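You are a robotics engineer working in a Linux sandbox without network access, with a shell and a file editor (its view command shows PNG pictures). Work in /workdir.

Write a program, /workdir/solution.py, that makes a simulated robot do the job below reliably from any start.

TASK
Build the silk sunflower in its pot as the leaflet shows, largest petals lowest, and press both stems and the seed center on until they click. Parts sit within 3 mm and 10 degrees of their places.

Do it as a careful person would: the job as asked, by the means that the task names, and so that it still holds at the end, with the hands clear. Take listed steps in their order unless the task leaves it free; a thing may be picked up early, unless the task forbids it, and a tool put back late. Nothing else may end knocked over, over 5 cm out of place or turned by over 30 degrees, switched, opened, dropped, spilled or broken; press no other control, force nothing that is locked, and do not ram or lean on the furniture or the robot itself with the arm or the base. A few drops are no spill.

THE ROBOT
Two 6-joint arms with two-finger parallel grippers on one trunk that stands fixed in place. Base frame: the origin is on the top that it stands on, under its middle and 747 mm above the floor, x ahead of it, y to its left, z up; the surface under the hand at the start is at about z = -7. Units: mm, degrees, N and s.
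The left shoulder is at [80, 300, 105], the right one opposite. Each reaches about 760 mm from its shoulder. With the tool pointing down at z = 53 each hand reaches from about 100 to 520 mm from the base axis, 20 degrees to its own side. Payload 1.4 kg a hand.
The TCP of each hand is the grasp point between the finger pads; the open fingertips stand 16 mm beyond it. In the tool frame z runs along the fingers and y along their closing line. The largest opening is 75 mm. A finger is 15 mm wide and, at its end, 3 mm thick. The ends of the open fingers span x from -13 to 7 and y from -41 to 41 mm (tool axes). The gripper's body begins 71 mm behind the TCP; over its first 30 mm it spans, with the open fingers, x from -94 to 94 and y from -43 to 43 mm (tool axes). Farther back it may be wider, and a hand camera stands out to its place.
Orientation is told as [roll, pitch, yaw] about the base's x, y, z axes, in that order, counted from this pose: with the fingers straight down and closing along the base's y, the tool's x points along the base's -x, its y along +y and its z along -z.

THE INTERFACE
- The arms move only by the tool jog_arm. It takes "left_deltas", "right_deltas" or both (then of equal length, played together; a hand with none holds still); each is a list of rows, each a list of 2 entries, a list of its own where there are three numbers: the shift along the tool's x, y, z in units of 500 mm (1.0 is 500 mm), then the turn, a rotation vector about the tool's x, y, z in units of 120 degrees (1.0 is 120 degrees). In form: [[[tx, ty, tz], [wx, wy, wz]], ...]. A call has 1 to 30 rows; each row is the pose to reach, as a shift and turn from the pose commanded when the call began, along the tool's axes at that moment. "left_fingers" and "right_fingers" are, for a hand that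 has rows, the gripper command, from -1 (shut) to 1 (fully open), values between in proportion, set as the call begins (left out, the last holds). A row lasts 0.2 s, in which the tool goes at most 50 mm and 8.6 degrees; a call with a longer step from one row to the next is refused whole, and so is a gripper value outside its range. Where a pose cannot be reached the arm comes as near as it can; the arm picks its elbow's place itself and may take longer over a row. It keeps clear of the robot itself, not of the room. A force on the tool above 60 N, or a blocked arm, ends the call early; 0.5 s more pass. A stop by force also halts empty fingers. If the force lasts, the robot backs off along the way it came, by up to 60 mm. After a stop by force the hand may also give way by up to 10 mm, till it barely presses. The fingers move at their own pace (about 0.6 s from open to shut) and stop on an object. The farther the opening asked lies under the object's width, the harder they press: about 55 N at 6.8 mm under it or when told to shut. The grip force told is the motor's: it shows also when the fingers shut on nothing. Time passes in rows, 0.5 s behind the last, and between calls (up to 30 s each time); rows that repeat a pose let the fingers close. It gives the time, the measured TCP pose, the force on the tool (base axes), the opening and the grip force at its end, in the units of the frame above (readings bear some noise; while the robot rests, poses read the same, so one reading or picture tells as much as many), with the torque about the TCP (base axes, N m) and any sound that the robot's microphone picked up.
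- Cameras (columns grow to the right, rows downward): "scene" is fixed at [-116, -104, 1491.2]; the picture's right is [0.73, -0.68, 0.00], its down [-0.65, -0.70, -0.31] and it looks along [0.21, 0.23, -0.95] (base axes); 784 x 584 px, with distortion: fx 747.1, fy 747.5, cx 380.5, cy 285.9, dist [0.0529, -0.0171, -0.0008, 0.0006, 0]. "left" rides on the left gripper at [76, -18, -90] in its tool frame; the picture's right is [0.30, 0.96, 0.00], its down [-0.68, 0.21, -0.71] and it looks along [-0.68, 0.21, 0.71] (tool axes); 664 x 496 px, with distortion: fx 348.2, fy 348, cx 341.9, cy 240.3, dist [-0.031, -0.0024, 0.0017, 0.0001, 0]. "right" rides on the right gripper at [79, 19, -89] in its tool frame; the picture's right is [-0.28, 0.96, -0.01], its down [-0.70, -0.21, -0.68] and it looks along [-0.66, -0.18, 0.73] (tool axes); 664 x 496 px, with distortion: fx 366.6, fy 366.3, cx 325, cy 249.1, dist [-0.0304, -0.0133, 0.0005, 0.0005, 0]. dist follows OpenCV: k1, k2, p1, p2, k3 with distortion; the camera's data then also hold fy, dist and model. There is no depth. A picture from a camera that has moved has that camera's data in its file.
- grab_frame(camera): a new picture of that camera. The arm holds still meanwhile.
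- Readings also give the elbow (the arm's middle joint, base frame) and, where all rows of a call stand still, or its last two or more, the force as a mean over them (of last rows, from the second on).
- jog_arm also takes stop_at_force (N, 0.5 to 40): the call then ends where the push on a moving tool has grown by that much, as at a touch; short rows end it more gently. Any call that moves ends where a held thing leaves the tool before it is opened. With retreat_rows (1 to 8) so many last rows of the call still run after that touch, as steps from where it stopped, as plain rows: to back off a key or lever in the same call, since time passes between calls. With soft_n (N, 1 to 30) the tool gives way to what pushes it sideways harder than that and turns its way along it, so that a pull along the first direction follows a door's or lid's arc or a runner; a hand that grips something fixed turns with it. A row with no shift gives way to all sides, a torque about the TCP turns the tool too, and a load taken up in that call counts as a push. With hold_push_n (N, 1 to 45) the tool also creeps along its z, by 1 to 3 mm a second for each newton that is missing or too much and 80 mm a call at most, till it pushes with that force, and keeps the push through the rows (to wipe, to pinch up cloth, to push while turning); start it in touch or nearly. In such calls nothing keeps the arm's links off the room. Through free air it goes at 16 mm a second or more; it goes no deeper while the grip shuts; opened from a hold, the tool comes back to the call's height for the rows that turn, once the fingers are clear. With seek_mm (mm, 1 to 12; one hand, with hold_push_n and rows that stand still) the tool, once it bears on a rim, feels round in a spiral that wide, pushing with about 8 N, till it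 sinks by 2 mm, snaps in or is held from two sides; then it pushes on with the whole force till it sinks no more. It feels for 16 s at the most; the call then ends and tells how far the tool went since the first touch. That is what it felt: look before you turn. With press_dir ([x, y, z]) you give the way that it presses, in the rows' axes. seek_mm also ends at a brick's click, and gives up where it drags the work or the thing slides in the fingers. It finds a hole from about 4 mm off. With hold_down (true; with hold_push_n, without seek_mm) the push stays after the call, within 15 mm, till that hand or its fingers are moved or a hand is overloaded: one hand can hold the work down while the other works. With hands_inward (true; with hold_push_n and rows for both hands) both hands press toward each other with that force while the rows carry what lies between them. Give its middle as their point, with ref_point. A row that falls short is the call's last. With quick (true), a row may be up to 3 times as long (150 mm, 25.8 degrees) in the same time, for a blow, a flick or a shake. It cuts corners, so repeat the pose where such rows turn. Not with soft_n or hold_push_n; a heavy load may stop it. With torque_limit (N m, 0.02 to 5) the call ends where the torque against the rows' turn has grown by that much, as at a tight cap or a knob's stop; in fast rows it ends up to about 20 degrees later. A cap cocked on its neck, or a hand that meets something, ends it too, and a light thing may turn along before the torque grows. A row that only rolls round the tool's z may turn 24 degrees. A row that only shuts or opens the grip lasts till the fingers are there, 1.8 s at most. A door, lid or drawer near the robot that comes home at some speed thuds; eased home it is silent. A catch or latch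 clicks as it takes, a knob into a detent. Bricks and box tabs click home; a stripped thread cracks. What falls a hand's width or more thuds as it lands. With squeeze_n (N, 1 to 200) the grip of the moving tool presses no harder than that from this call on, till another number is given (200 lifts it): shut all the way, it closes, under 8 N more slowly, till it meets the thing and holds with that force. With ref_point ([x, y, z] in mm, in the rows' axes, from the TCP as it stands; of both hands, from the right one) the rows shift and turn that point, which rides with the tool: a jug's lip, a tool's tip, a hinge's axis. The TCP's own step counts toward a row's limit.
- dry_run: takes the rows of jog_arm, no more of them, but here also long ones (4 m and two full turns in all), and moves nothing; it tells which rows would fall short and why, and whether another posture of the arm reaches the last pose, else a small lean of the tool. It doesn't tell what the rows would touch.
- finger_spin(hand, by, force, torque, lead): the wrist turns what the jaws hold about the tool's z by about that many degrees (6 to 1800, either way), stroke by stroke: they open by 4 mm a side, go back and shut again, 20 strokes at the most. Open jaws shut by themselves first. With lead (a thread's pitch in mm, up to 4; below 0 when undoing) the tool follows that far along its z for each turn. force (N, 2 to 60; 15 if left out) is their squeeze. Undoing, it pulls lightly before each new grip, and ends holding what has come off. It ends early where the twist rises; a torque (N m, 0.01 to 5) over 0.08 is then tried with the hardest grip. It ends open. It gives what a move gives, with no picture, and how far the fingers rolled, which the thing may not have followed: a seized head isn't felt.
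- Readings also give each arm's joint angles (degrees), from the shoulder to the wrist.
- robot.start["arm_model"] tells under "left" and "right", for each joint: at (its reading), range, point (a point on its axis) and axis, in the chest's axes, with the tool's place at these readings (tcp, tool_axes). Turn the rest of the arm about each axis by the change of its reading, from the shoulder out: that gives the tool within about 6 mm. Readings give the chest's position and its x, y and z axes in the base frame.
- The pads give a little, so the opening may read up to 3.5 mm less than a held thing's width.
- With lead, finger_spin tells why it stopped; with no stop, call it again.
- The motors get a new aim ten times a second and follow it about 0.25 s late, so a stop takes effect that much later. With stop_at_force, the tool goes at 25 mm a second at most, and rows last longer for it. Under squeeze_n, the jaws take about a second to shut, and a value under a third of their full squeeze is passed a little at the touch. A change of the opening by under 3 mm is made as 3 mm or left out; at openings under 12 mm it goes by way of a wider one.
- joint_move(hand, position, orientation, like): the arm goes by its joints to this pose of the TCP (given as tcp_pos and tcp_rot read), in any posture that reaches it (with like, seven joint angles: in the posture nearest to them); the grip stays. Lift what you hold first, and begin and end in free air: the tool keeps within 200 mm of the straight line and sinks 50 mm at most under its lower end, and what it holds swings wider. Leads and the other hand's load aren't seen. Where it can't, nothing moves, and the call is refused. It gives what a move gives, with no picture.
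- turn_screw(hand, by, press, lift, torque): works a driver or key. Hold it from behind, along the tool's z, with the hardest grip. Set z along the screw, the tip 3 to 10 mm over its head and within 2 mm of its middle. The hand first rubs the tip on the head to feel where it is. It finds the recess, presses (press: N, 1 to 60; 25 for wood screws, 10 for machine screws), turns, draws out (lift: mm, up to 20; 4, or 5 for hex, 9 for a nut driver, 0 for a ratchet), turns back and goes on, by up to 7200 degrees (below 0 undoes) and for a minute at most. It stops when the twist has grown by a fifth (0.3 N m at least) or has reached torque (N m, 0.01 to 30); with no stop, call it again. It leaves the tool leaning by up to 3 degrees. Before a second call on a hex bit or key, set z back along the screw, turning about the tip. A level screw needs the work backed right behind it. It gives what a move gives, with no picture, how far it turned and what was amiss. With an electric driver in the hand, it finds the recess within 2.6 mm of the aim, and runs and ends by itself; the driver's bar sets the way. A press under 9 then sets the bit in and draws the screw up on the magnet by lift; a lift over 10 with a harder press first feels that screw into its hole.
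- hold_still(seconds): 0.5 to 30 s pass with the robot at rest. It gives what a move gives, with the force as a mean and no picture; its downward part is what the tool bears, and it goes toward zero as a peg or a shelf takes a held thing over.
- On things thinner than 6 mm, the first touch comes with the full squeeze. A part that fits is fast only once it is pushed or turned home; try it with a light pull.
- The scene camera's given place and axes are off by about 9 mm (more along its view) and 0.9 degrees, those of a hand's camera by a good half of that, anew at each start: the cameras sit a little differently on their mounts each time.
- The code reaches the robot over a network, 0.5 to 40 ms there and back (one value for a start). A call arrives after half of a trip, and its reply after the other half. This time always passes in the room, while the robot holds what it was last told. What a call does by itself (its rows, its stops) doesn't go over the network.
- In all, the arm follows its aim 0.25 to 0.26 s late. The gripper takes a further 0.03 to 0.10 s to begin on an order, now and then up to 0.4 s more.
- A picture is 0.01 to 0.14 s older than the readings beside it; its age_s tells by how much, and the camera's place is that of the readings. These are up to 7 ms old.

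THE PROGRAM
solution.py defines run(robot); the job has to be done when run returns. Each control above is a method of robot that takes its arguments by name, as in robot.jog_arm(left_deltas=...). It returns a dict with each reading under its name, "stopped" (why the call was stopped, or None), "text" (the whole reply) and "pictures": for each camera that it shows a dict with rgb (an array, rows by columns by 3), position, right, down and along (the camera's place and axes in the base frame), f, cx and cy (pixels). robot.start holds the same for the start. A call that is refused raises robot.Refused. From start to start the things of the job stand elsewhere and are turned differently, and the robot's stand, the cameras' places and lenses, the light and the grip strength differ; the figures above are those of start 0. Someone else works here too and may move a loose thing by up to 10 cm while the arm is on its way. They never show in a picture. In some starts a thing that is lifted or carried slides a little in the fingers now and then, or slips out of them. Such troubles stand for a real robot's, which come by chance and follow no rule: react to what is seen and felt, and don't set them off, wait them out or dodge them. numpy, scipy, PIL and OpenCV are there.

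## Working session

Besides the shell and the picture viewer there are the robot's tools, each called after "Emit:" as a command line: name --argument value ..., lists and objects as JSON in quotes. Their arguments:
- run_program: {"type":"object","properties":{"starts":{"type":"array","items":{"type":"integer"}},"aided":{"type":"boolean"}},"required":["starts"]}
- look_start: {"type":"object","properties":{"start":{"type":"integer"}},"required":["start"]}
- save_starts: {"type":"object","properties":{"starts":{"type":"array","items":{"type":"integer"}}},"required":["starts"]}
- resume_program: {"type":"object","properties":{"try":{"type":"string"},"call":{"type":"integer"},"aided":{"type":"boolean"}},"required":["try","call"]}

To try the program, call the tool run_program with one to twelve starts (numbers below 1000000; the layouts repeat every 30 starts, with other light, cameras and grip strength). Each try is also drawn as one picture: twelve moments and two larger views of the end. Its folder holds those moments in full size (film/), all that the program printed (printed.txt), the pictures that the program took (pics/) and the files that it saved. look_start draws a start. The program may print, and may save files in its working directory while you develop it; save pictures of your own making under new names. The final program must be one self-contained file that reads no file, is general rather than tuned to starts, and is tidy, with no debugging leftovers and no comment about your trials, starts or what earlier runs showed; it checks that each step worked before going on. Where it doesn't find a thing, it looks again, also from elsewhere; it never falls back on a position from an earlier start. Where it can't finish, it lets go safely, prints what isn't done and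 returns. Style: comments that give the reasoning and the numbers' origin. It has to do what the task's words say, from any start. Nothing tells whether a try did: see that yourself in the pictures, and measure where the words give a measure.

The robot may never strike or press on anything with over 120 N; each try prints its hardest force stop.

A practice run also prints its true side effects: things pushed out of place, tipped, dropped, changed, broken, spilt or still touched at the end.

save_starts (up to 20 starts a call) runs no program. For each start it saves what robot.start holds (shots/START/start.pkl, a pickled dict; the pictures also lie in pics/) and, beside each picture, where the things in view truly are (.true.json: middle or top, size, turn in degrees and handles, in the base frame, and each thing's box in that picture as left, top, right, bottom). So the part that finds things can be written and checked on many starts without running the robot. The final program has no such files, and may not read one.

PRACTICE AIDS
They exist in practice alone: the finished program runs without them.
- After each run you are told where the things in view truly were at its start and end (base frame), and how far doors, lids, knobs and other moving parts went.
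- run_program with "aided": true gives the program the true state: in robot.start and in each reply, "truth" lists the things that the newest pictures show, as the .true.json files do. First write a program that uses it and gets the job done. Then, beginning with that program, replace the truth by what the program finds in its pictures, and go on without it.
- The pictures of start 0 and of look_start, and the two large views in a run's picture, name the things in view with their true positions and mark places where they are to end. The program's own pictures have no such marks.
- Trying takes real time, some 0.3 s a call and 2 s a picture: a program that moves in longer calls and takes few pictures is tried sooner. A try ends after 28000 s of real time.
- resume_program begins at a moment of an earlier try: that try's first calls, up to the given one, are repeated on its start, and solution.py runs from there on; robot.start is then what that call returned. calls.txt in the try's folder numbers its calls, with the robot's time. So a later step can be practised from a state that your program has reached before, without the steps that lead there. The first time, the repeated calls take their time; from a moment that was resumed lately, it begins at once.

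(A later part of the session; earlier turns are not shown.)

```bash
cd /workdir && cat dev/src/85_build.py
```

```text
# ---------------------------------------------------------------------------------------------
# Building
# ---------------------------------------------------------------------------------------------
# The chamfers catch 1.5 mm. The hand's camera is least sure along its line of sight, so the
# tries (mm ahead and across) reach farthest that way. Each one may shift the pot, so they come
# in rounds, between which the peg is measured anew.
ASIDES = [[(0, 0), (-1.5, 0), (1.5, 0), (0, 1.5), (0, -1.5), (-3, 0), (3, 0)],
          [(0, 0), (-2, 0), (2, 0), (-4.5, 0), (4.5, 0), (0, 3), (0, -3)],
          [(0, 0), (-2, 2), (2, -2), (-2, -2), (2, 2)]]


def peg_of(flower):
    """What the next part goes onto."""
    return [thing for thing in flower if thing.kind in (POT, *STEMS)][-1]


def cover(peg, height):
    """Note that parts hide the peg up to a height."""
    peg.shown = (peg.p[2] - height) / peg.scale - 1
    peg.guide = TIP_AND_COLLAR if peg.kind is LOWER and peg.shown < 20 else None


def seat_of(rig):
    """The next part as it should sit."""
    kind, peg, below = ORDER[len(rig.flower)], peg_of(rig.flower), rig.flower[-1]
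    bottom = peg.on_axis(CLICK_DEPTH[kind]) if kind in CLICK_DEPTH else peg.on_axis(SHOULDER[peg.kind])
    if kind not in CLICK_DEPTH and below is not peg:
        bottom = peg.on_axis((peg.p[2] - below.p[2]) / rig.scale)
    facing = rig.facing + (LEAF_TURNS[below.kind is LEAF] if kind is LEAF else 0.0)
    return Thing(kind, bottom + kind.length * rig.scale * UP, turn([0, 0, facing]), rig.scale, lifted=True)


def rise_for(rig, seat):
    """How far over its seat a part, or the hand that has left it, is clear of the flower."""
    kind = seat.kind
    clear = max(kind.length + 20, 8 - kind.hanging[:, 3].min()) * rig.scale
    return max(peg_of(rig.flower).p[2] + clear - seat.p[2], kind.depth + 12)


def seat_ease(arm, seat):
    stems = [part for part in arm.rig.flower if part.kind in STEMS]
    return ease(arm, seat, rise_for(arm.rig, seat), stems + arm.rig.unchecked, seat.kind in CLICK_DEPTH)


def next_grip(rig):
    """The best grip that takes the next part straight to its seat, and each arm's ease at the seat."""
    seat = seat_of(rig)
    there = {arm: seat_ease(arm, seat) for arm in rig.arms}
    return best(Grip(arm, thing, table_ease(arm, thing), there[arm])
                for arm in rig.arms for thing in rig.waiting(seat.kind)), there


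def rehearse(rig, facing):
    """Go through the rest of the job in thought, with the bow facing this way.

    Gives how well it goes, and the parts over which the flower would grow before their turn.
    """
    loose, flower, rig.facing = rig.loose, rig.flower, facing
    total, trapped = 0.0, []
    for kind in ORDER[len(flower):]:
        (grip, there), seat = next_grip(rig), seat_of(rig)
        if grip.score > 0:
            total += min(grip.score, 3.0)
        else:
            movable = kind not in STEMS and best(Grip(arm, seat, there[arm], there[arm]) for arm in rig.arms).score > 0
            total -= 2.0 if movable else 30.0
            if movable and kind is not BOW and norm(grip.thing.middle - flower[0].middle) < 220:
                trapped.append((grip.thing, there))
        rig.loose = [thing for thing in rig.loose if thing is not grip.thing]
        balls = seat.balls()
        total += min((distance_to(rig.solids(without=rig.flower), balls[:, :3]) - balls[:, 3]).min() - 20, 0) / 2
        rig.flower = rig.flower + [seat]
    rig.loose, rig.flower = loose, flower
    return total, facing, trapped


def plan_facing(rig):
    """Pot and stem are round, so the flower may face any way: take the one that suits the arms."""
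    _, rig.facing, trapped = max(rehearse(rig, facing) for facing in np.arange(0.0, 360, 20))
    for thing, there in trapped:
        set_aside(rig, thing, there)
    rig.planned = True


def enter(arm, mouth, asides, limit=TOUCH_LAG):
    """Bring the held part's lower end 5 mm past a peg's tip, a step on it, or the mouth of a hole.

    If it stands on the rim, it is lifted and tried a little to the side; rubbing round under a
    push would drag the pot. Gives the point at which it went in.
    """
    for ahead, across in asides:
        end, closing = arm.held.on_axis(arm.held.kind.length), bearing_of(arm.pose[1][:, 1])
        aim = mouth + ahead * level(closing - 90) + across * level(closing)
        if arm.point(end)[2] > mouth[2] + 6:
            arm.creep(end, aim + 5 * UP, 4.0)
        if arm.point(end)[2] > mouth[2] + 2 and norm((arm.point(end) - aim)[:2]) > 0.45:
            arm.centre(end, aim + 4 * UP)
        hovering = inverse(arm.side, *arm.command)
        # A part also sinks if it slides off a peg's tip, but then it ends up 11 mm or more from the axis.
        if arm.creep(end, aim - 5 * UP, 1.5, limit=limit) and norm((arm.point(end) - mouth)[:2]) < 5.7:
            note("   entered", (ahead, across), (arm.point(end) - mouth).round(1), arm.rig.robot.n)
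            return aim
        note("   blocked", (ahead, across), (arm.point(end) - mouth).round(1), arm.rig.robot.n)
        arm.drive([hovering], 0.3)
        arm.creep(end, aim + 4 * UP, 3.0)
        if check_hold(arm, bumped=True):
            break
    else:
        arm.rig.rounds += 1
    raise Trouble("the %s does not go on" % arm.held.kind.name)


def slide_down(arm, seat):
    """Slide the held part down its peg; gives how far over its seat it has stopped."""
    end, goal = arm.held.on_axis(seat.kind.length), seat.on_axis(seat.kind.length)
    if arm.point(end)[2] > goal[2] + 6:
        arm.creep(end, goal + 5 * UP, 4.0, 0.8, RUB_LAG)
    if arm.point(end)[2] > goal[2]:
        arm.creep(end, goal - 0.3 * UP, 2.0, 0.8)
    note("   down", (arm.point(end) - goal).round(1), arm.force, "clicks", arm.rig.clicks, arm.rig.robot.n)
    return arm.point(end)[2] - goal[2]


def press(arm):
    """Push the held part straight down, harder and harder, until it clicks.

    The soft joints need the command so far beyond the part that the robot takes a lasting hard
    push for a blocked arm. So the hard pushes are brief.
    """
    end = arm.held.on_axis(arm.held.kind.length)

    def aim(push):
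        return np.clip(arm.reading + push_offsets(arm.side, arm.q, end, push), RANGES[:, 0] + 0.3, RANGES[:, 1] - 0.3)

    for push in np.r_[4.0:LASTING_PRESS + 1:3, LASTING_PRESS + 5:MOST_PRESS + 1:5]:
        with suppress(Trouble):  # the robot's guard may end a push sooner
            if arm.rig.clicks_owed:
                arm.drive([aim(min(push, LASTING_PRESS))], 0.5)
            if arm.rig.clicks_owed and push > LASTING_PRESS:
                rising = np.linspace(LASTING_PRESS, push, int((push - LASTING_PRESS) / 3.5) + 2)
                arm.send([forward(arm.side, aim(each)) for each in np.r_[rising[1:], push, rising[::-1]]])
        note("   press", push, arm.force.round(1)) if arm.rig.clicks_owed else None


def threaded(arm, peg):
    """Whether the hand's camera shows the peg standing out of the held part."""
    part = arm.held.moved(*arm.pose)
    out = (peg.p[2] - part.p[2]) / peg.scale
    return out > 6 and fit_model(peg.model.above(3 - out), [arm.look()], at_height(part.p, peg.p[2]), np.eye(3),
                                 peg.scale, [2.0, 2.0, 2.0, 2.0, 2.0, 0, 0], 5.0).share > 0.35


def lift_off(arm, clear, reason):
    """Take the held part off its peg for another go; after two of these it is left where it is.

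    So is a part that holds the hand back, but for the upper stem, which may only be leaning on its peg.
    """
    kind = arm.held.kind
    if arm.rig.jams < 2:
        arm.rig.jams += 1
        arm.relax()
        if arm.creep(arm.held.on_axis(kind.length), clear, 3.0, 0.8) or kind is UPPER:
            arm.withdraw()
            raise Trouble("the %s %s" % (kind.name, reason))


def mount(arm):
    """Put the held part on the flower."""
    rig, kind, peg = arm.rig, arm.held.kind, peg_of(arm.rig.flower)
    rig.unchecked = []
    if peg.views:  # the part hides much now, so this look is mainly to see that the pot is still there
        with suppress(Cramped):
            measure(arm, peg, 1, earlier=peg.views)
    else:
        measure(arm, peg)
    seat = seat_of(rig)
    for _ in range(3):
        p, R = placing_pose(arm, seat, seat_ease(arm, seat))
        arm.approach(p + rise_for(rig, seat) * UP, R)
        if not check_hold(arm):
            break
    peg.views = []
    rig.unchecked = [seat, seat.moved(peg.p - seat.on_axis(kind.length), np.eye(3))]
    entry = enter(arm, peg.p, ASIDES[rig.rounds % len(ASIDES)])
    if kind in (BOW, LEAF):  # the collars pass the thin tip easily, and then meet the thick shaft
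        entry = enter(arm, entry + peg.on_axis(13.6) - peg.p, ASIDES[0], RUB_LAG)
    seat.p = seat.p + at_height(entry - peg.p, 0.0)
    clear, clicks = at_height(entry, peg.p[2] + 4), rig.clicks
    short = slide_down(arm, seat)
    if short > 6 and rig.clicks_owed if kind in CLICK_DEPTH else not threaded(arm, peg):
        lift_off(arm, clear, "did not slide onto its peg")
    if kind in CLICK_DEPTH:
        press(arm)
    if kind is UPPER and rig.clicks_owed and rig.clicks == clicks:  # if it stands beside its peg, it would fall
        lift_off(arm, clear, "has not clicked")
    rig.unchecked.append(let_go(arm))


def as_it_sits(arm):
    """Measure the newest part; None if it is not on the flower."""
    rig, peg = arm.rig, peg_of(arm.rig.flower)
    seat, left = rig.unchecked[0], rig.unchecked[-1]
    part = Thing(seat.kind, seat.p, seat.R, seat.scale, lifted=True)
    if part.kind in CLICK_DEPTH:
        for part.p in (seat.p, left.p):
            with suppress(Missing):
                measure(arm, part)
                return part
        return None if rig.clicks_owed else seat
    if left.p[2] < seat.p[2] + 7:
        cover(peg, seat.p[2] + 1)
    measure(arm, peg)
    views, spread = peg.views, [0.5, 0.5, 1.5, 4.0, 4.0, 0, 0]
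    fits = [fit_model(part.model, views, at_height(seat_of(rig).p, z), seat.R, seat.scale, spread, 1.0)
            for z in np.arange(seat.p[2], max(left.p[2], seat.p[2]) + 5, 2.0)]
    fit = max(fits, key=lambda fit: sum(fit.shares))
    if np.mean(fit.shares) < 0.36:
        return None
    part.p = fit.p
    if part.kind.marks is not None:  # a leaf's weight tips it by 5 degrees
        part.R = part.R @ turn([0, 0, facing_in(part, views, 5.0 * (part.kind is LEAF))])
    part.R = swing(UP, fit.R[:, 2]) @ part.R
    return part


def set_right(grip, seat):
    """Take the part on the flower again, straighten and turn it, and push it home."""
    arm, part = grip.arm, grip.thing
    take(grip, rise_for(arm.rig, part))
    spot, place, turning = arm.held.p, part.p + UP, turn_of(swing(part.R[:, 2], UP))
    if part.kind.marks is not None:  # lifted, or it would take the collar under it round too
        place, turning = part.p + 6 * UP, turn_of(seat.R @ part.R.T)
        arm.creep(spot, place, 2.0, 0.8)
    steps = int(norm(turning) / 2.5) + 1
    for turned in [turn(turning / steps)] * steps:  # in small steps, since the hand sinks as its joints come unstuck
        lever, error = arm.pose[1] @ spot, place - arm.point(spot)
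        arm.nudge(lever - turned @ lever + 0.4 * np.r_[arm.steer(error), error[2]], turned)
    slide_down(arm, seat)
    if part.kind in CLICK_DEPTH:
        press(arm)
    arm.rig.unchecked = [seat, let_go(arm)]


def inspect(arm):
    """See how the newest part sits. If all is well it joins the flower; else it is set right."""
    rig = arm.rig
    part = as_it_sits(arm) or as_it_sits(arm)
    seat = seat_of(rig)
    kind = seat.kind
    if part is None:
        rig.unchecked = []
        rig.fallen.add(kind)
        raise Trouble("the %s is not on the flower" % kind.name)
    high = part.p[2] - seat.p[2]
    askew = 0.0 if kind.marks is None else abs(wrap(part.facing - seat.facing))
    note("%s: %.1f mm high, %.0f degrees askew, leans %.0f" % (kind.name, high, askew, angle_between(part.R[:, 2], UP)), rig.robot.n)
    # The task allows 3 mm and 10 degrees, and the leaves follow the bow. Leaves tip under their own
    # weight and rings ride on springy petals, until the next click presses them flat.
    if kind in CLICK_DEPTH:
        fault = "has not clicked" if rig.clicks_owed else ""
    elif high > (5.5 if kind in RINGS else 2.8 + 0.35 * angle_between(part.R[:, 2], UP)):
        fault = "sits %.0f mm too high" % high
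    else:
        fault = "is turned by %.0f degrees" % askew if askew > (15 if kind is BOW else 5) else ""
    if fault and rig.corrections < 4:
        print("The %s %s." % (kind.name, fault))
        rig.corrections += 1
        rig.unchecked = [seat, part]
        own, other = (Grip(each, part, seat_ease(each, part), seat_ease(each, seat)) for each in (arm, rig.other(arm)))
        if own.score > np.clip(other.score, 0.0, 4.0 if kind in CLICK_DEPTH else 2.0):
            set_right(own, seat)
            return
        if other.score > 0:
            rig.use(other.arm).favour = 1.0  # it has to measure the part with its own camera first
            return
    if fault and kind not in CLICK_DEPTH and (kind is not BOW or high > 2.8):  # a later press may yet bring the click
        rig.faults.append("the %s %s" % (kind.name, fault))
    print("The %s is on." % kind.name)
    if kind is BOW:
        rig.facing, seat.R = part.facing, turn([0, 0, part.facing])
    cover(peg_of(rig.flower), max(part.p[2], seat.p[2]))
    seat.views = part.views
    rig.flower.append(seat)
    rig.unchecked, rig.rounds, rig.jams, rig.corrections = [], 0, 0, 0
    for each in rig.arms:
        each.shyness, each.favour = 0.0, 1.0


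def recover(rig, trouble):
    """Bring what is known up to date after a step went wrong."""
    print("Trouble: %s." % trouble)
    note("   at", rig.robot.n)
    rig.working.favour *= 0.4 if isinstance(trouble, Cramped) else 1.0
    for arm in rig.arms:
        arm.shyness = max(arm.shyness - 3.0 * isinstance(trouble, Cramped), -12.0)
        if arm.held is not None:
            arm.fingers(0.0)
            if not holds(arm, arm.held):
                kind = arm.held.kind
                print("The %s has slipped out of the fingers." % kind.name)
                rig.hints = [arm.source, Thing(kind, at_height(arm.pose[0], rig.table), np.eye(3), rig.scale)]
                rig.fallen.add(kind)
                if kind in STEMS and not rig.unchecked:
                    rig.loose.append(arm.source)  # it may be back in its hole
                arm.held = None
                arm.fingers(kind.width + SPARE_OPENING)
            elif isinstance(trouble, Missing) and trouble.thing is arm.held:
                arm.tries += 1
    if isinstance(trouble, Missing) and trouble.thing in rig.loose:
        thing = trouble.thing
        gone = (*STEMS, BLOCK) if thing.kind in (*STEMS, BLOCK) else ()
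        rig.hints = [other for other in rig.loose if other is thing or other.kind in gone]
        rig.loose = [other for other in rig.loose if other not in rig.hints]
        rig.missed += rig.hints
        rig.headroom = TALL_THINGS if gone else FLAT_THINGS
    elif isinstance(trouble, Missing) and trouble.thing in rig.flower:
        for part in rig.flower:
            part.views, part.doubt = [], 100.0  # things get moved by up to 10 cm


def well_seen(arm, thing):
    return sum(view.arm is arm and view.steady for view in thing.views) >= 2


def advance(rig):
    """Do the next thing that the job needs."""
    holder = [arm for arm in rig.arms if arm.held is not None]
    if rig.flower and rig.flower[0].doubt:
        find_flower(rig.looker())
    elif holder and holder[0].tries >= 3:  # start afresh, with a new grip and perhaps the other arm
        holder[0].tries, holder[0].favour, rig.unchecked = 0, 0.4 * holder[0].favour, []
        put_back(rig.use(holder[0]))
    elif holder:
        holder[0].tries += 1
        mount(rig.use(holder[0]))
    elif rig.unchecked:
        inspect(rig.looker())
    else:
        take_stock(rig)
        if ORDER[len(rig.flower)] is BOW and not rig.planned:
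            plan_facing(rig)
        grip, there = next_grip(rig)
        if grip.score > 0:
            arm, peg = rig.use(grip.arm), peg_of(rig.flower)
            if not well_seen(arm, peg):
                measure(arm, peg)
            if not well_seen(arm, peg) and arm.favour > 0.1:
                raise Cramped("the %s arm has no steady view of the flower" % arm.name)
            fetch(arm, grip.thing, there[arm])
        else:
            measure(nearest_arm(rig, grip.thing), grip.thing)
            if next_grip(rig)[0].score <= 0:
                set_aside(rig, grip.thing, there)


def build(rig):
    first_look(rig)
    for done in range(1, len(ORDER)):
        trouble = None
        for _ in range(20):
            try:
                if trouble is not None:
                    recover(rig, trouble)
                trouble = None
                advance(rig)
            except Lost:
                raise
            except Trouble as new:
                trouble = new
            if len(rig.flower) > done:
                break
        else:
            raise Lost("the %s cannot be put on" % ORDER[done].name)


def finish(rig):
    """Set down what is still held, and draw both hands back."""
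    for arm in sorted(rig.arms, key=lambda arm: arm is not rig.working):
        for _ in range(3):
            with suppress(Trouble):
                if arm.held is not None:
                    put_back(rig.use(arm))
        for _ in range(3):
            with suppress(Trouble):
                rig.retire(arm)


def run(robot):
    rig = Rig(robot)
    try:
        build(rig)
    except Trouble as trouble:
        print("Giving up: %s." % trouble)
    finish(rig)
    undone = rig.faults + ["the %s is not on" % kind.name for kind in ORDER[max(len(rig.flower), 1):]]
    if not undone and rig.clicks_owed:
        undone = ["only %d of the 3 push fits have clicked" % rig.clicks]
    print("Not done: %s." % "; ".join(undone) if undone else "The sunflower is built; all three clicks were heard.")
```

```bash
cd /workdir && cat dev/src/72_look.py dev/src/64_parts.py
```

```text
# ---------------------------------------------------------------------------------------------
# Close looks
# ---------------------------------------------------------------------------------------------
# A part in plain sight shows over 80 % of its edges, one on the flower over 50, a wrong place about 25.
GOOD_SHARE, FAIR_SHARE, POOR_SHARE = 0.6, 0.48, 0.28


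class Missing(Trouble):
    """A thing is not where it was thought to be."""

    def __init__(self, thing):
        super().__init__("the %s is not where it was" % thing.kind.name)
        self.thing = thing


def in_frame(arm, local, margin):
    """Whether the hand's camera shows points of the tool frame, `margin` mm clear of the fingers."""
    eye, axes = arm.mount
    seen = (local - eye) @ axes
    shown = np.all(np.abs(seen[..., :2]) < [0.82, 0.61] * seen[..., 2:], -1)
    shown[shown] = ~behind_fingers(eye, local[shown], FULL_OPENING if arm.held is None else arm.width, margin)
    return shown


def view_posture(arm, middle, size, distance, elevation, before=(), without=(), also=None, backdrop=()):
    """A posture whose camera has a free sight of a point, from another side than the views `before`.

    `size` is how far the sight has to be free to its sides and up and down; `also` are points
    that had better be in the picture too, `backdrop` solids that had better not lie behind the point.
    """
    rng, count, (eye, axes) = arm.rig.rng, 4000, arm.mount
    load, solids = arm.load(), arm.rig.solids(arm, without)
    # Nearest and farthest, in units of the distance; an unsteady posture is the last resort.
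    for near, far, fussy in [(0.9, 2.2, True)] * 2 + [(0.7, 1.5, True), (0.7, 3.0, True)] * 2 + [(0.8, 3.5, False)] * 3:
        yaws = arm.heading(middle) + rng.uniform(-110, 110, count)
        R = tool_axes(yaws, rng.uniform(-15, 55, count))
        flat = rng.uniform([-0.8, -0.6], [0.8, 0.4], (count, 2))
        away = distance * rng.uniform(near, rng.uniform(1.0, far, count))
        p = middle - (R @ (eye + away[:, None] * unit(np.c_[flat, np.ones(count)]) @ axes.T)[..., None])[..., 0]
        q, room = arm.solve(p, R)
        places = p + R @ eye
        across = unit(np.cross(middle - places, UP))
        keys = middle + np.stack([a * size[0] * across + b * size[1] * UP
                                  for b in (0, 1, -1) for a in (0, 1, -1)], 1)
        local = (keys - p[:, None]) @ R
        slope = np.degrees(np.arcsin(unit(places - middle)[:, 2]))
        score = (-3 * np.abs(away / distance - 0.9) - np.abs(slope - elevation) / 15 - norm(flat)
                 - np.abs(yaws - arm.heading(middle)) / 90 - norm((q - arm.q) * JOINT_STRIDE) / 500)
        if also is not None:
            score += 3 * in_frame(arm, (also - p[:, None]) @ R, 3.0).mean(1)
        if backdrop:
            beyond = middle + unit(middle - places)[:, None] * np.arange(20.0, 320, 15)[:, None]
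            score -= 4 * (distance_to(backdrop, beyond).min(1) < 5)
        if before:
            apart = np.array([norm(unit(places - middle) - unit(view.place - middle)) for view in before]).min(0)
            score += 6 * np.minimum(apart, 0.8)
        fit = (room > 4) & (slope > 3) & (steady(arm.side, q, 0.25) | (not fussy))
        order = np.flatnonzero(fit & in_frame(arm, local, 3.0).all(1))
        order = order[np.argsort(-score[order])]
        for first in range(0, len(order), 40):
            chunk = order[first:first + 40]
            free = arm.gaps(q[chunk], arm.hand(FULL_OPENING if arm.held is None else 0.0)) > 16
            rays = unit(local[chunk] - eye)
            past = norm(np.cross(rays[:, :, None], load[:, :3] - eye)) - load[:, 3]
            free &= np.all((past > 0) | (rays @ (load[:, :3] - eye).T < 0), (1, 2))
            shares = np.linspace(0.05, 0.95, 19)[:, None, None]
            sight = keys[chunk][:, None, :3] * (1 - shares) + places[chunk][:, None, None] * shares
            free &= distance_to(solids, sight).min((1, 2)) > 0
            if free.any():
                return q[chunk[free.argmax()]]
    raise Cramped("no place to look from")


def look_at(arm, *where, **more):
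    arm.travel(view_posture(arm, *where, **more), FULL_OPENING if arm.held is None else None)
    return arm.look()


def fit_thing(thing, views, search, sizing=False):
    spread = [max(search / 3, 5.0)] * 2 + [12.0 if thing.kind in RINGS or thing.doubt else 5.0]
    spread += [thing.lean, thing.lean, 0, 0.02 * sizing]
    model, p, upright = thing.model.above(-thing.shown), thing.p, turn([0, 0, thing.facing])
    if thing.guide is not None:
        p, search = fit_model(thing.guide, views, p, upright, thing.scale, spread, search).p, 3.5
    tips = [thing.R] + [turn(18 * level(a)) @ upright for a in range(0, 360, 72)] if thing.lean > 3 else [upright]
    scales = np.arange(0.93, 1.09, 0.015) if sizing else [thing.scale]
    return max((fit_model(model, views, p, R, scale, spread, search) for R in tips for scale in scales),
               key=lambda fit: sum(fit.shares))


def facing_in(thing, views, droop=0.0):
    """The turn about its axis (degrees) that best lays a leaf's or the bow's marks on its colour."""
    turns, marks = np.arange(-180.0, 180), thing.kind.marks
    axes = thing.R @ turn(np.multiply.outer(turns, UP)) @ turn([0, droop, 0])
    points = thing.p + thing.scale * marks[:, :3] @ axes.transpose(0, 2, 1)
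    score = -0.02 * np.abs(turns)  # where little of it is in sight, it stays as it was thought to be
    for view in views:
        coloured = has_colour(colours_at(view, view.pixels(points)), view.arm.rig.grey[view.arm], thing.kind)
        score = score + ((coloured - 0.5) * view.shows(points) * marks[:, 3]).sum(1)
    return turns[np.argmax(ndimage.gaussian_filter1d(score, 2.5, mode="wrap"))]


def measure(arm, thing, count=2, sizing=False, earlier=()):
    """Look at a thing from `count` sides and put it where these and the `earlier` pictures show it.

    Pictures of the peg also take in the part that has just been put on it.
    """
    kind, beside, on_table = thing.kind, arm.rig.unchecked, thing in arm.rig.loose
    half = min(thing.shown + 8 * bool(beside), 60.0) / 2 if kind is not POT else 4.0
    wide = max(45.0 if kind is POT else 26.0 if kind is SEED else 14.0, 0.7 * thing.doubt)
    distance = max(165.0 if kind is POT else 140.0, 2.4 * thing.doubt)
    elevation = 45.0 if kind not in STEMS else 38.0 if beside else 25.0
    marked, tried, good = (beside or [thing])[0], [], []
    greens = [solid for other in arm.rig.loose + arm.rig.flower + beside if other.kind in (LEAF, CALYX, UPPER)
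              for solid in other.solids() if thing.guide is not None and norm(solid.place - thing.p[:2]) > 20]
    while len(good) < count:
        marks = None if marked.kind.marks is None else marked.p + marked.kind.marks[::5, :3] @ marked.R.T
        tried.append(look_at(arm, thing.on_axis(half), (wide, half + 3), distance, elevation,
                             [*earlier, *tried], [thing, *beside], marks, greens))
        reach = 8.0 + thing.doubt / 4 if good else max(thing.doubt, 18.0)
        fit = fit_thing(thing, [*earlier, *good, tried[-1]], reach, sizing)
        at_its_height = on_table or sizing or abs(fit.p[2] - thing.p[2]) < 9
        if fit.share > (GOOD_SHARE if on_table or thing.doubt else FAIR_SHARE) and at_its_height:
            good.append(tried[-1])
            for other in arm.rig.flower + beside if not on_table else []:  # the flower moves as one
                other.p = other.p + (fit.p - thing.p) * (other is not thing)
            thing.p, thing.R, thing.scale = fit.p, fit.R, fit.scale
        elif len(tried) - len(good) == 3 or fit.share < POOR_SHARE and not good:
            raise Missing(thing)
    thing.views = [*earlier, *good]
    if thing.doubt:
        thing.doubt = 0.0
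        measure(arm, thing)
    elif kind.marks is not None:
        thing.R = thing.R @ turn([0, 0, facing_in(thing, good)])


def find_flower(arm):
    """Someone may have moved the pot: look for its rim from farther off, till two pictures agree."""
    parts, views, found = arm.rig.flower + arm.rig.unchecked, [], []
    pot = parts[0]
    steps = np.arange(-105.0, 106, 35)
    places = [pot.p + [x, y, 0] for x in steps for y in steps if np.hypot(x, y) < pot.doubt + 15]
    for _ in range(4):
        views.append(look_at(arm, pot.p, (75.0, 7.0), 270.0, 40.0, views, parts))
        fit = max((fit_model(pot.model, views[-1:], place, pot.R, pot.scale, [10, 10, 1.0, 0, 0, 0, 0.02], 24.0)
                   for place in places), key=lambda fit: fit.hits)
        for other in found:
            if norm(other.p - fit.p) < 14 and max(fit.share, other.share) > POOR_SHARE:
                shift = at_height((fit.p + other.p) / 2 - pot.p, 0.0)
                for part in parts:
                    part.p, part.doubt = part.p + shift, 0.0
                return
        found.append(fit)
    arm.favour *= 0.4
    raise Trouble("the pot is not to be seen")


# ---------------------------------------------------------------------------------------------
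# The parts. Sizes were measured in close pictures and hold for a pot 100 mm wide; the whole kit
# is scaled by one factor, which is measured on the pot. A part's frame has its origin in the
# middle of its top (of the collar or hub, where it has one).
# ---------------------------------------------------------------------------------------------
class Kind:
    def __init__(self, name, model, tall, length, body, width=0.0, depth=0.0, grips=None, marks=None,
                 hanging=None, lifted_model=None):
        self.name, self.model = name, model
        self.lifted_model = lifted_model or model  # what can be relied on in the fingers or on the flower
        self.tall = tall  # its top over the table, as it waits
        self.length = length  # from its top to its bottom, along its axis
        self.body = np.array(body, float)  # upright cylinders round it: x, y, radius, low, high
        self.hanging = np.array(hanging or body, float)  # the same once it is lifted: petals droop
        self.width, self.depth = width, depth  # where it is gripped: diameter, and fingertips below its top
        self.grips = grips  # how far (degrees) the closing line may be turned from its y; None if it is round
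        self.marks = marks  # points on it and beside it that tell which way it faces
        self.reach = (norm(self.body[:, :2]) + self.body[:, 2]).max()


def marks_along(points, aside):
    """Points on a part (weight 1) and beside it (weight -1), for both its mirror halves."""
    on = np.array(points, float)
    return np.vstack([np.c_[on, np.ones(len(on))], np.c_[on + aside, -np.ones(len(on))]])


ROUND, NEAR_SIDE, FAR_SIDE = (0, 180), (0, 65), (110, 180)
HUB_BODY = [0, 0, 12, -10, 0]


def sleeve(radius, bore, length, tint, sunk=0.0):
    """A collar or a hub; `sunk` is how far the mouth of its bore lies under its outer rim."""
    return Round([(radius, 0), (radius, -length)], tint,
                 [(bore, -sunk, dark, ROUND), (radius, 0, None, NEAR_SIDE)], spacing=0.7)


def petal_ring(size, tall, radius, *hanging):
    return Kind(size + " petal ring", sleeve(11.4, 4.1, 9.8, None, 0.2), tall, 10.0,
                [HUB_BODY, [0, 0, radius, -tall, -4]], 22.8, 7.0, hanging=[HUB_BODY, *hanging],
                lifted_model=sleeve(11.5, 4.1, 9.8, None, 0.6).above(-5))


POT = Kind("pot", Round([(50, 0), (50, -12)], None, [(46, 0, green, NEAR_SIDE), (45.7, -3, green, FAR_SIDE),
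                                                     (10.1, -0.2, pure_green, ROUND)], -6, 2.0),
           66.7, 66.7, [[0, 0, 50, -66.7, 0]])
# The stems are gripped just over their shoulders, so that they cannot slide up under the press.
LOWER = Kind("lower stem", Round([(2.5, 0), (3.8, -2), (3.8, -13.6), (5.65, -15.6), (5.65, -61), (8.5, -61),
                                  (8.5, -67), (4.7, -67), (4.7, -93), (3.2, -95.3)], green),
             101.0, 95.3, [[0, 0, 8.5, -95.3, 0]], 11.3, 58.0)
# With both leaves on, only its tip shows, green on green; the collar under it tells where that is.
TIP_AND_COLLAR = Round([*LOWER.model.profile[:3], (11.2, -13.6), (11.2, -28)], green,
                       [(6.05, -13.6, dark, NEAR_SIDE), (11.2, -13.6, None, NEAR_SIDE)], -22)
UPPER = Kind("upper stem", Round([(2.5, 0), (3.7, -2), (3.7, -54), (7.6, -54), (7.6, -90)], green),
             95.7, 90.0, [[0, 0, 7.6, -90, 0]], 7.4, 51.0)
# The bow's x runs along the loop that is on the right when its tails point at the viewer. It is
# gripped between the loops and well above the tails, in whose fork a fingertip would catch.
BOW_COLLAR = sleeve(11.2, 6.05, 14.95, red)
BOW = Kind("bow", BOW_COLLAR, 15.0, 15.0, [[0, -6, 45, -15, 0]], 22.4, 6.0, 20.0,
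           np.vstack([marks_along([[s * (3 + 19 * u), -11 - 30 * u, -10 - 4.5 * u] for u in np.linspace(0.3, 0.9, 7)]
                                  + [[s * x, 0, -8] for x in (15, 18, 42)], [side * 7, side * s * 6, 0])
                      for s in (1, -1) for side in (1, -1)]), lifted_model=BOW_COLLAR.above(-7))
LEAF = Kind("leaf", sleeve(11.2, 6.05, 14.95, green), 15.0, 15.0,
            [[0, 0, 12, -15, 0], [48, 0, 28, -15, 0], [75, 0, 17, -15, -4]],
            22.4, 11.0, 40.0,
            np.vstack([marks_along([[x, s * (y - 3), z] for x, y, z in ((35, 23, -5), (40, 25.5, -5), (46, 26.5, -5.5),
                                                                       (53, 25, -6.5), (60, 22, -7.5), (68, 17.5, -9),
                                                                       (75, 13, -11), (83, 7, -13))], [0, s * 6, 0])
                       for s in (1, -1)]))
CALYX = Kind("calyx", sleeve(11.4, 4.1, 9.8, None).above(-5), 9.8, 10.0, [HUB_BODY, [0, 0, 43, -10, -4]], 22.8, 7.0,
             hanging=[HUB_BODY, [0, 0, 43, -18, -4]])
LARGE = petal_ring("large", 12.6, 74, [0, 0, 40, -22, -4], [0, 0, 68, -50, -20])
MIDDLE = petal_ring("middle", 13.1, 63, [0, 0, 38, -22, -4], [0, 0, 58, -44, -16])
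SMALL = petal_ring("small", 11.7, 50, [0, 0, 49, -26, -4])
SEED = Kind("seed center", Round([(15.3, 0), (21.2, -2), (24.4, -6.5), (24.7, -19.9)], dark, spacing=1.5),
            20.0, 20.0, [[0, 0, 25, -20, 0]], 49.4, 15.0)
BLOCK = Kind("stem block", None, 34.0, 34.0, [[0, 0, 66, -34, 0]])
BLOCK_HALF, STEM_HOLES = np.array([62.0, 28.5, 17.0]), np.array([[33.4, 0, 0], [-33.4, 0, 0]])
STEMS, RINGS = (LOWER, UPPER), (LARGE, MIDDLE, SMALL)
# The leaflet's steps. Its pictures show the lower leaf 10 degrees from the bow's right loop and
# the upper leaf over the left loop.
ORDER = [POT, LOWER, BOW, LEAF, LEAF, UPPER, CALYX, LARGE, MIDDLE, SMALL, SEED]
LEAF_TURNS = (10.0, 180.0)
# How deep the parts that click go over their pegs, or the lower stem into the pot; and how far
# the stems' shoulders, on which the loose parts stack, lie under their tips.
CLICK_DEPTH = {LOWER: 28.3, UPPER: 14.0, SEED: 13.7}
SHOULDER = {LOWER: 61.0, UPPER: 53.4}


class Thing:
    """A part and where it is, in the base frame or in a tool frame."""

    def __init__(self, kind, p, R, scale, lifted=False):
        self.kind, self.p, self.R, self.scale = kind, p, R, scale
        self.body, self.model = (kind.hanging, kind.lifted_model) if lifted else (kind.body, kind.model)
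        self.shown = kind.tall - 35.0 if kind in STEMS else kind.length + 1  # how much of it is in sight
        self.lean = 1.5 if kind in STEMS + RINGS else 0.4  # how far off upright it may stand, degrees
        self.guide = None  # a coarse model by which it is found, if its own is easily mistaken
        self.views = []  # the pictures in which it was measured, until it is touched
        self.doubt = 0.0  # how far from here it has to be looked for, if it fell or was not seen, mm

    def moved(self, p, R):
        """The thing as it is carried, seen from a frame in which its present frame has the pose p, R."""
        return Thing(self.kind, p + R @ self.p, R @ self.R, self.scale, lifted=True)

    @property
    def facing(self):
        return bearing_of(self.R[:, 0])

    @property
    def middle(self):
        """The middle of its outline, on the base frame's floor."""
        return at_height(self.p + self.R[:, :2] @ self.kind.body[:, :2].mean(0), 0.0)

    def on_axis(self, below):
        return self.p - below * self.scale * self.R[:, 2]

    def solids(self):
        if self.kind is BLOCK:
            return [Box(self.on_axis(BLOCK_HALF[2]), self.R, BLOCK_HALF * self.scale + [3, 3, 0])]
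        return [Post(self.p + self.R @ [x, y, 0], radius + self.doubt, self.p[2] + low, self.p[2] + high)
                for x, y, radius, low, high in self.body * self.scale]

    def balls(self):
        balls = []
        for x, y, radius, low, high in self.body * self.scale:
            size = min(radius, 9.0)
            layers = np.linspace(low + size, high - size, int((high - low) / 12))
            for z in layers if high - low > 24 else [(low + high) / 2]:
                for out in np.arange(radius - size, -0.1, -2 * size):
                    balls += [[*(np.array([x, y, z]) + out * level(a)), size]
                              for a in np.linspace(0, 360, int(3 * out / size) + 1, endpoint=False)]
        balls = np.array(balls)
        return np.c_[self.p + balls[:, :3] @ self.R.T, balls[:, 3]]
```

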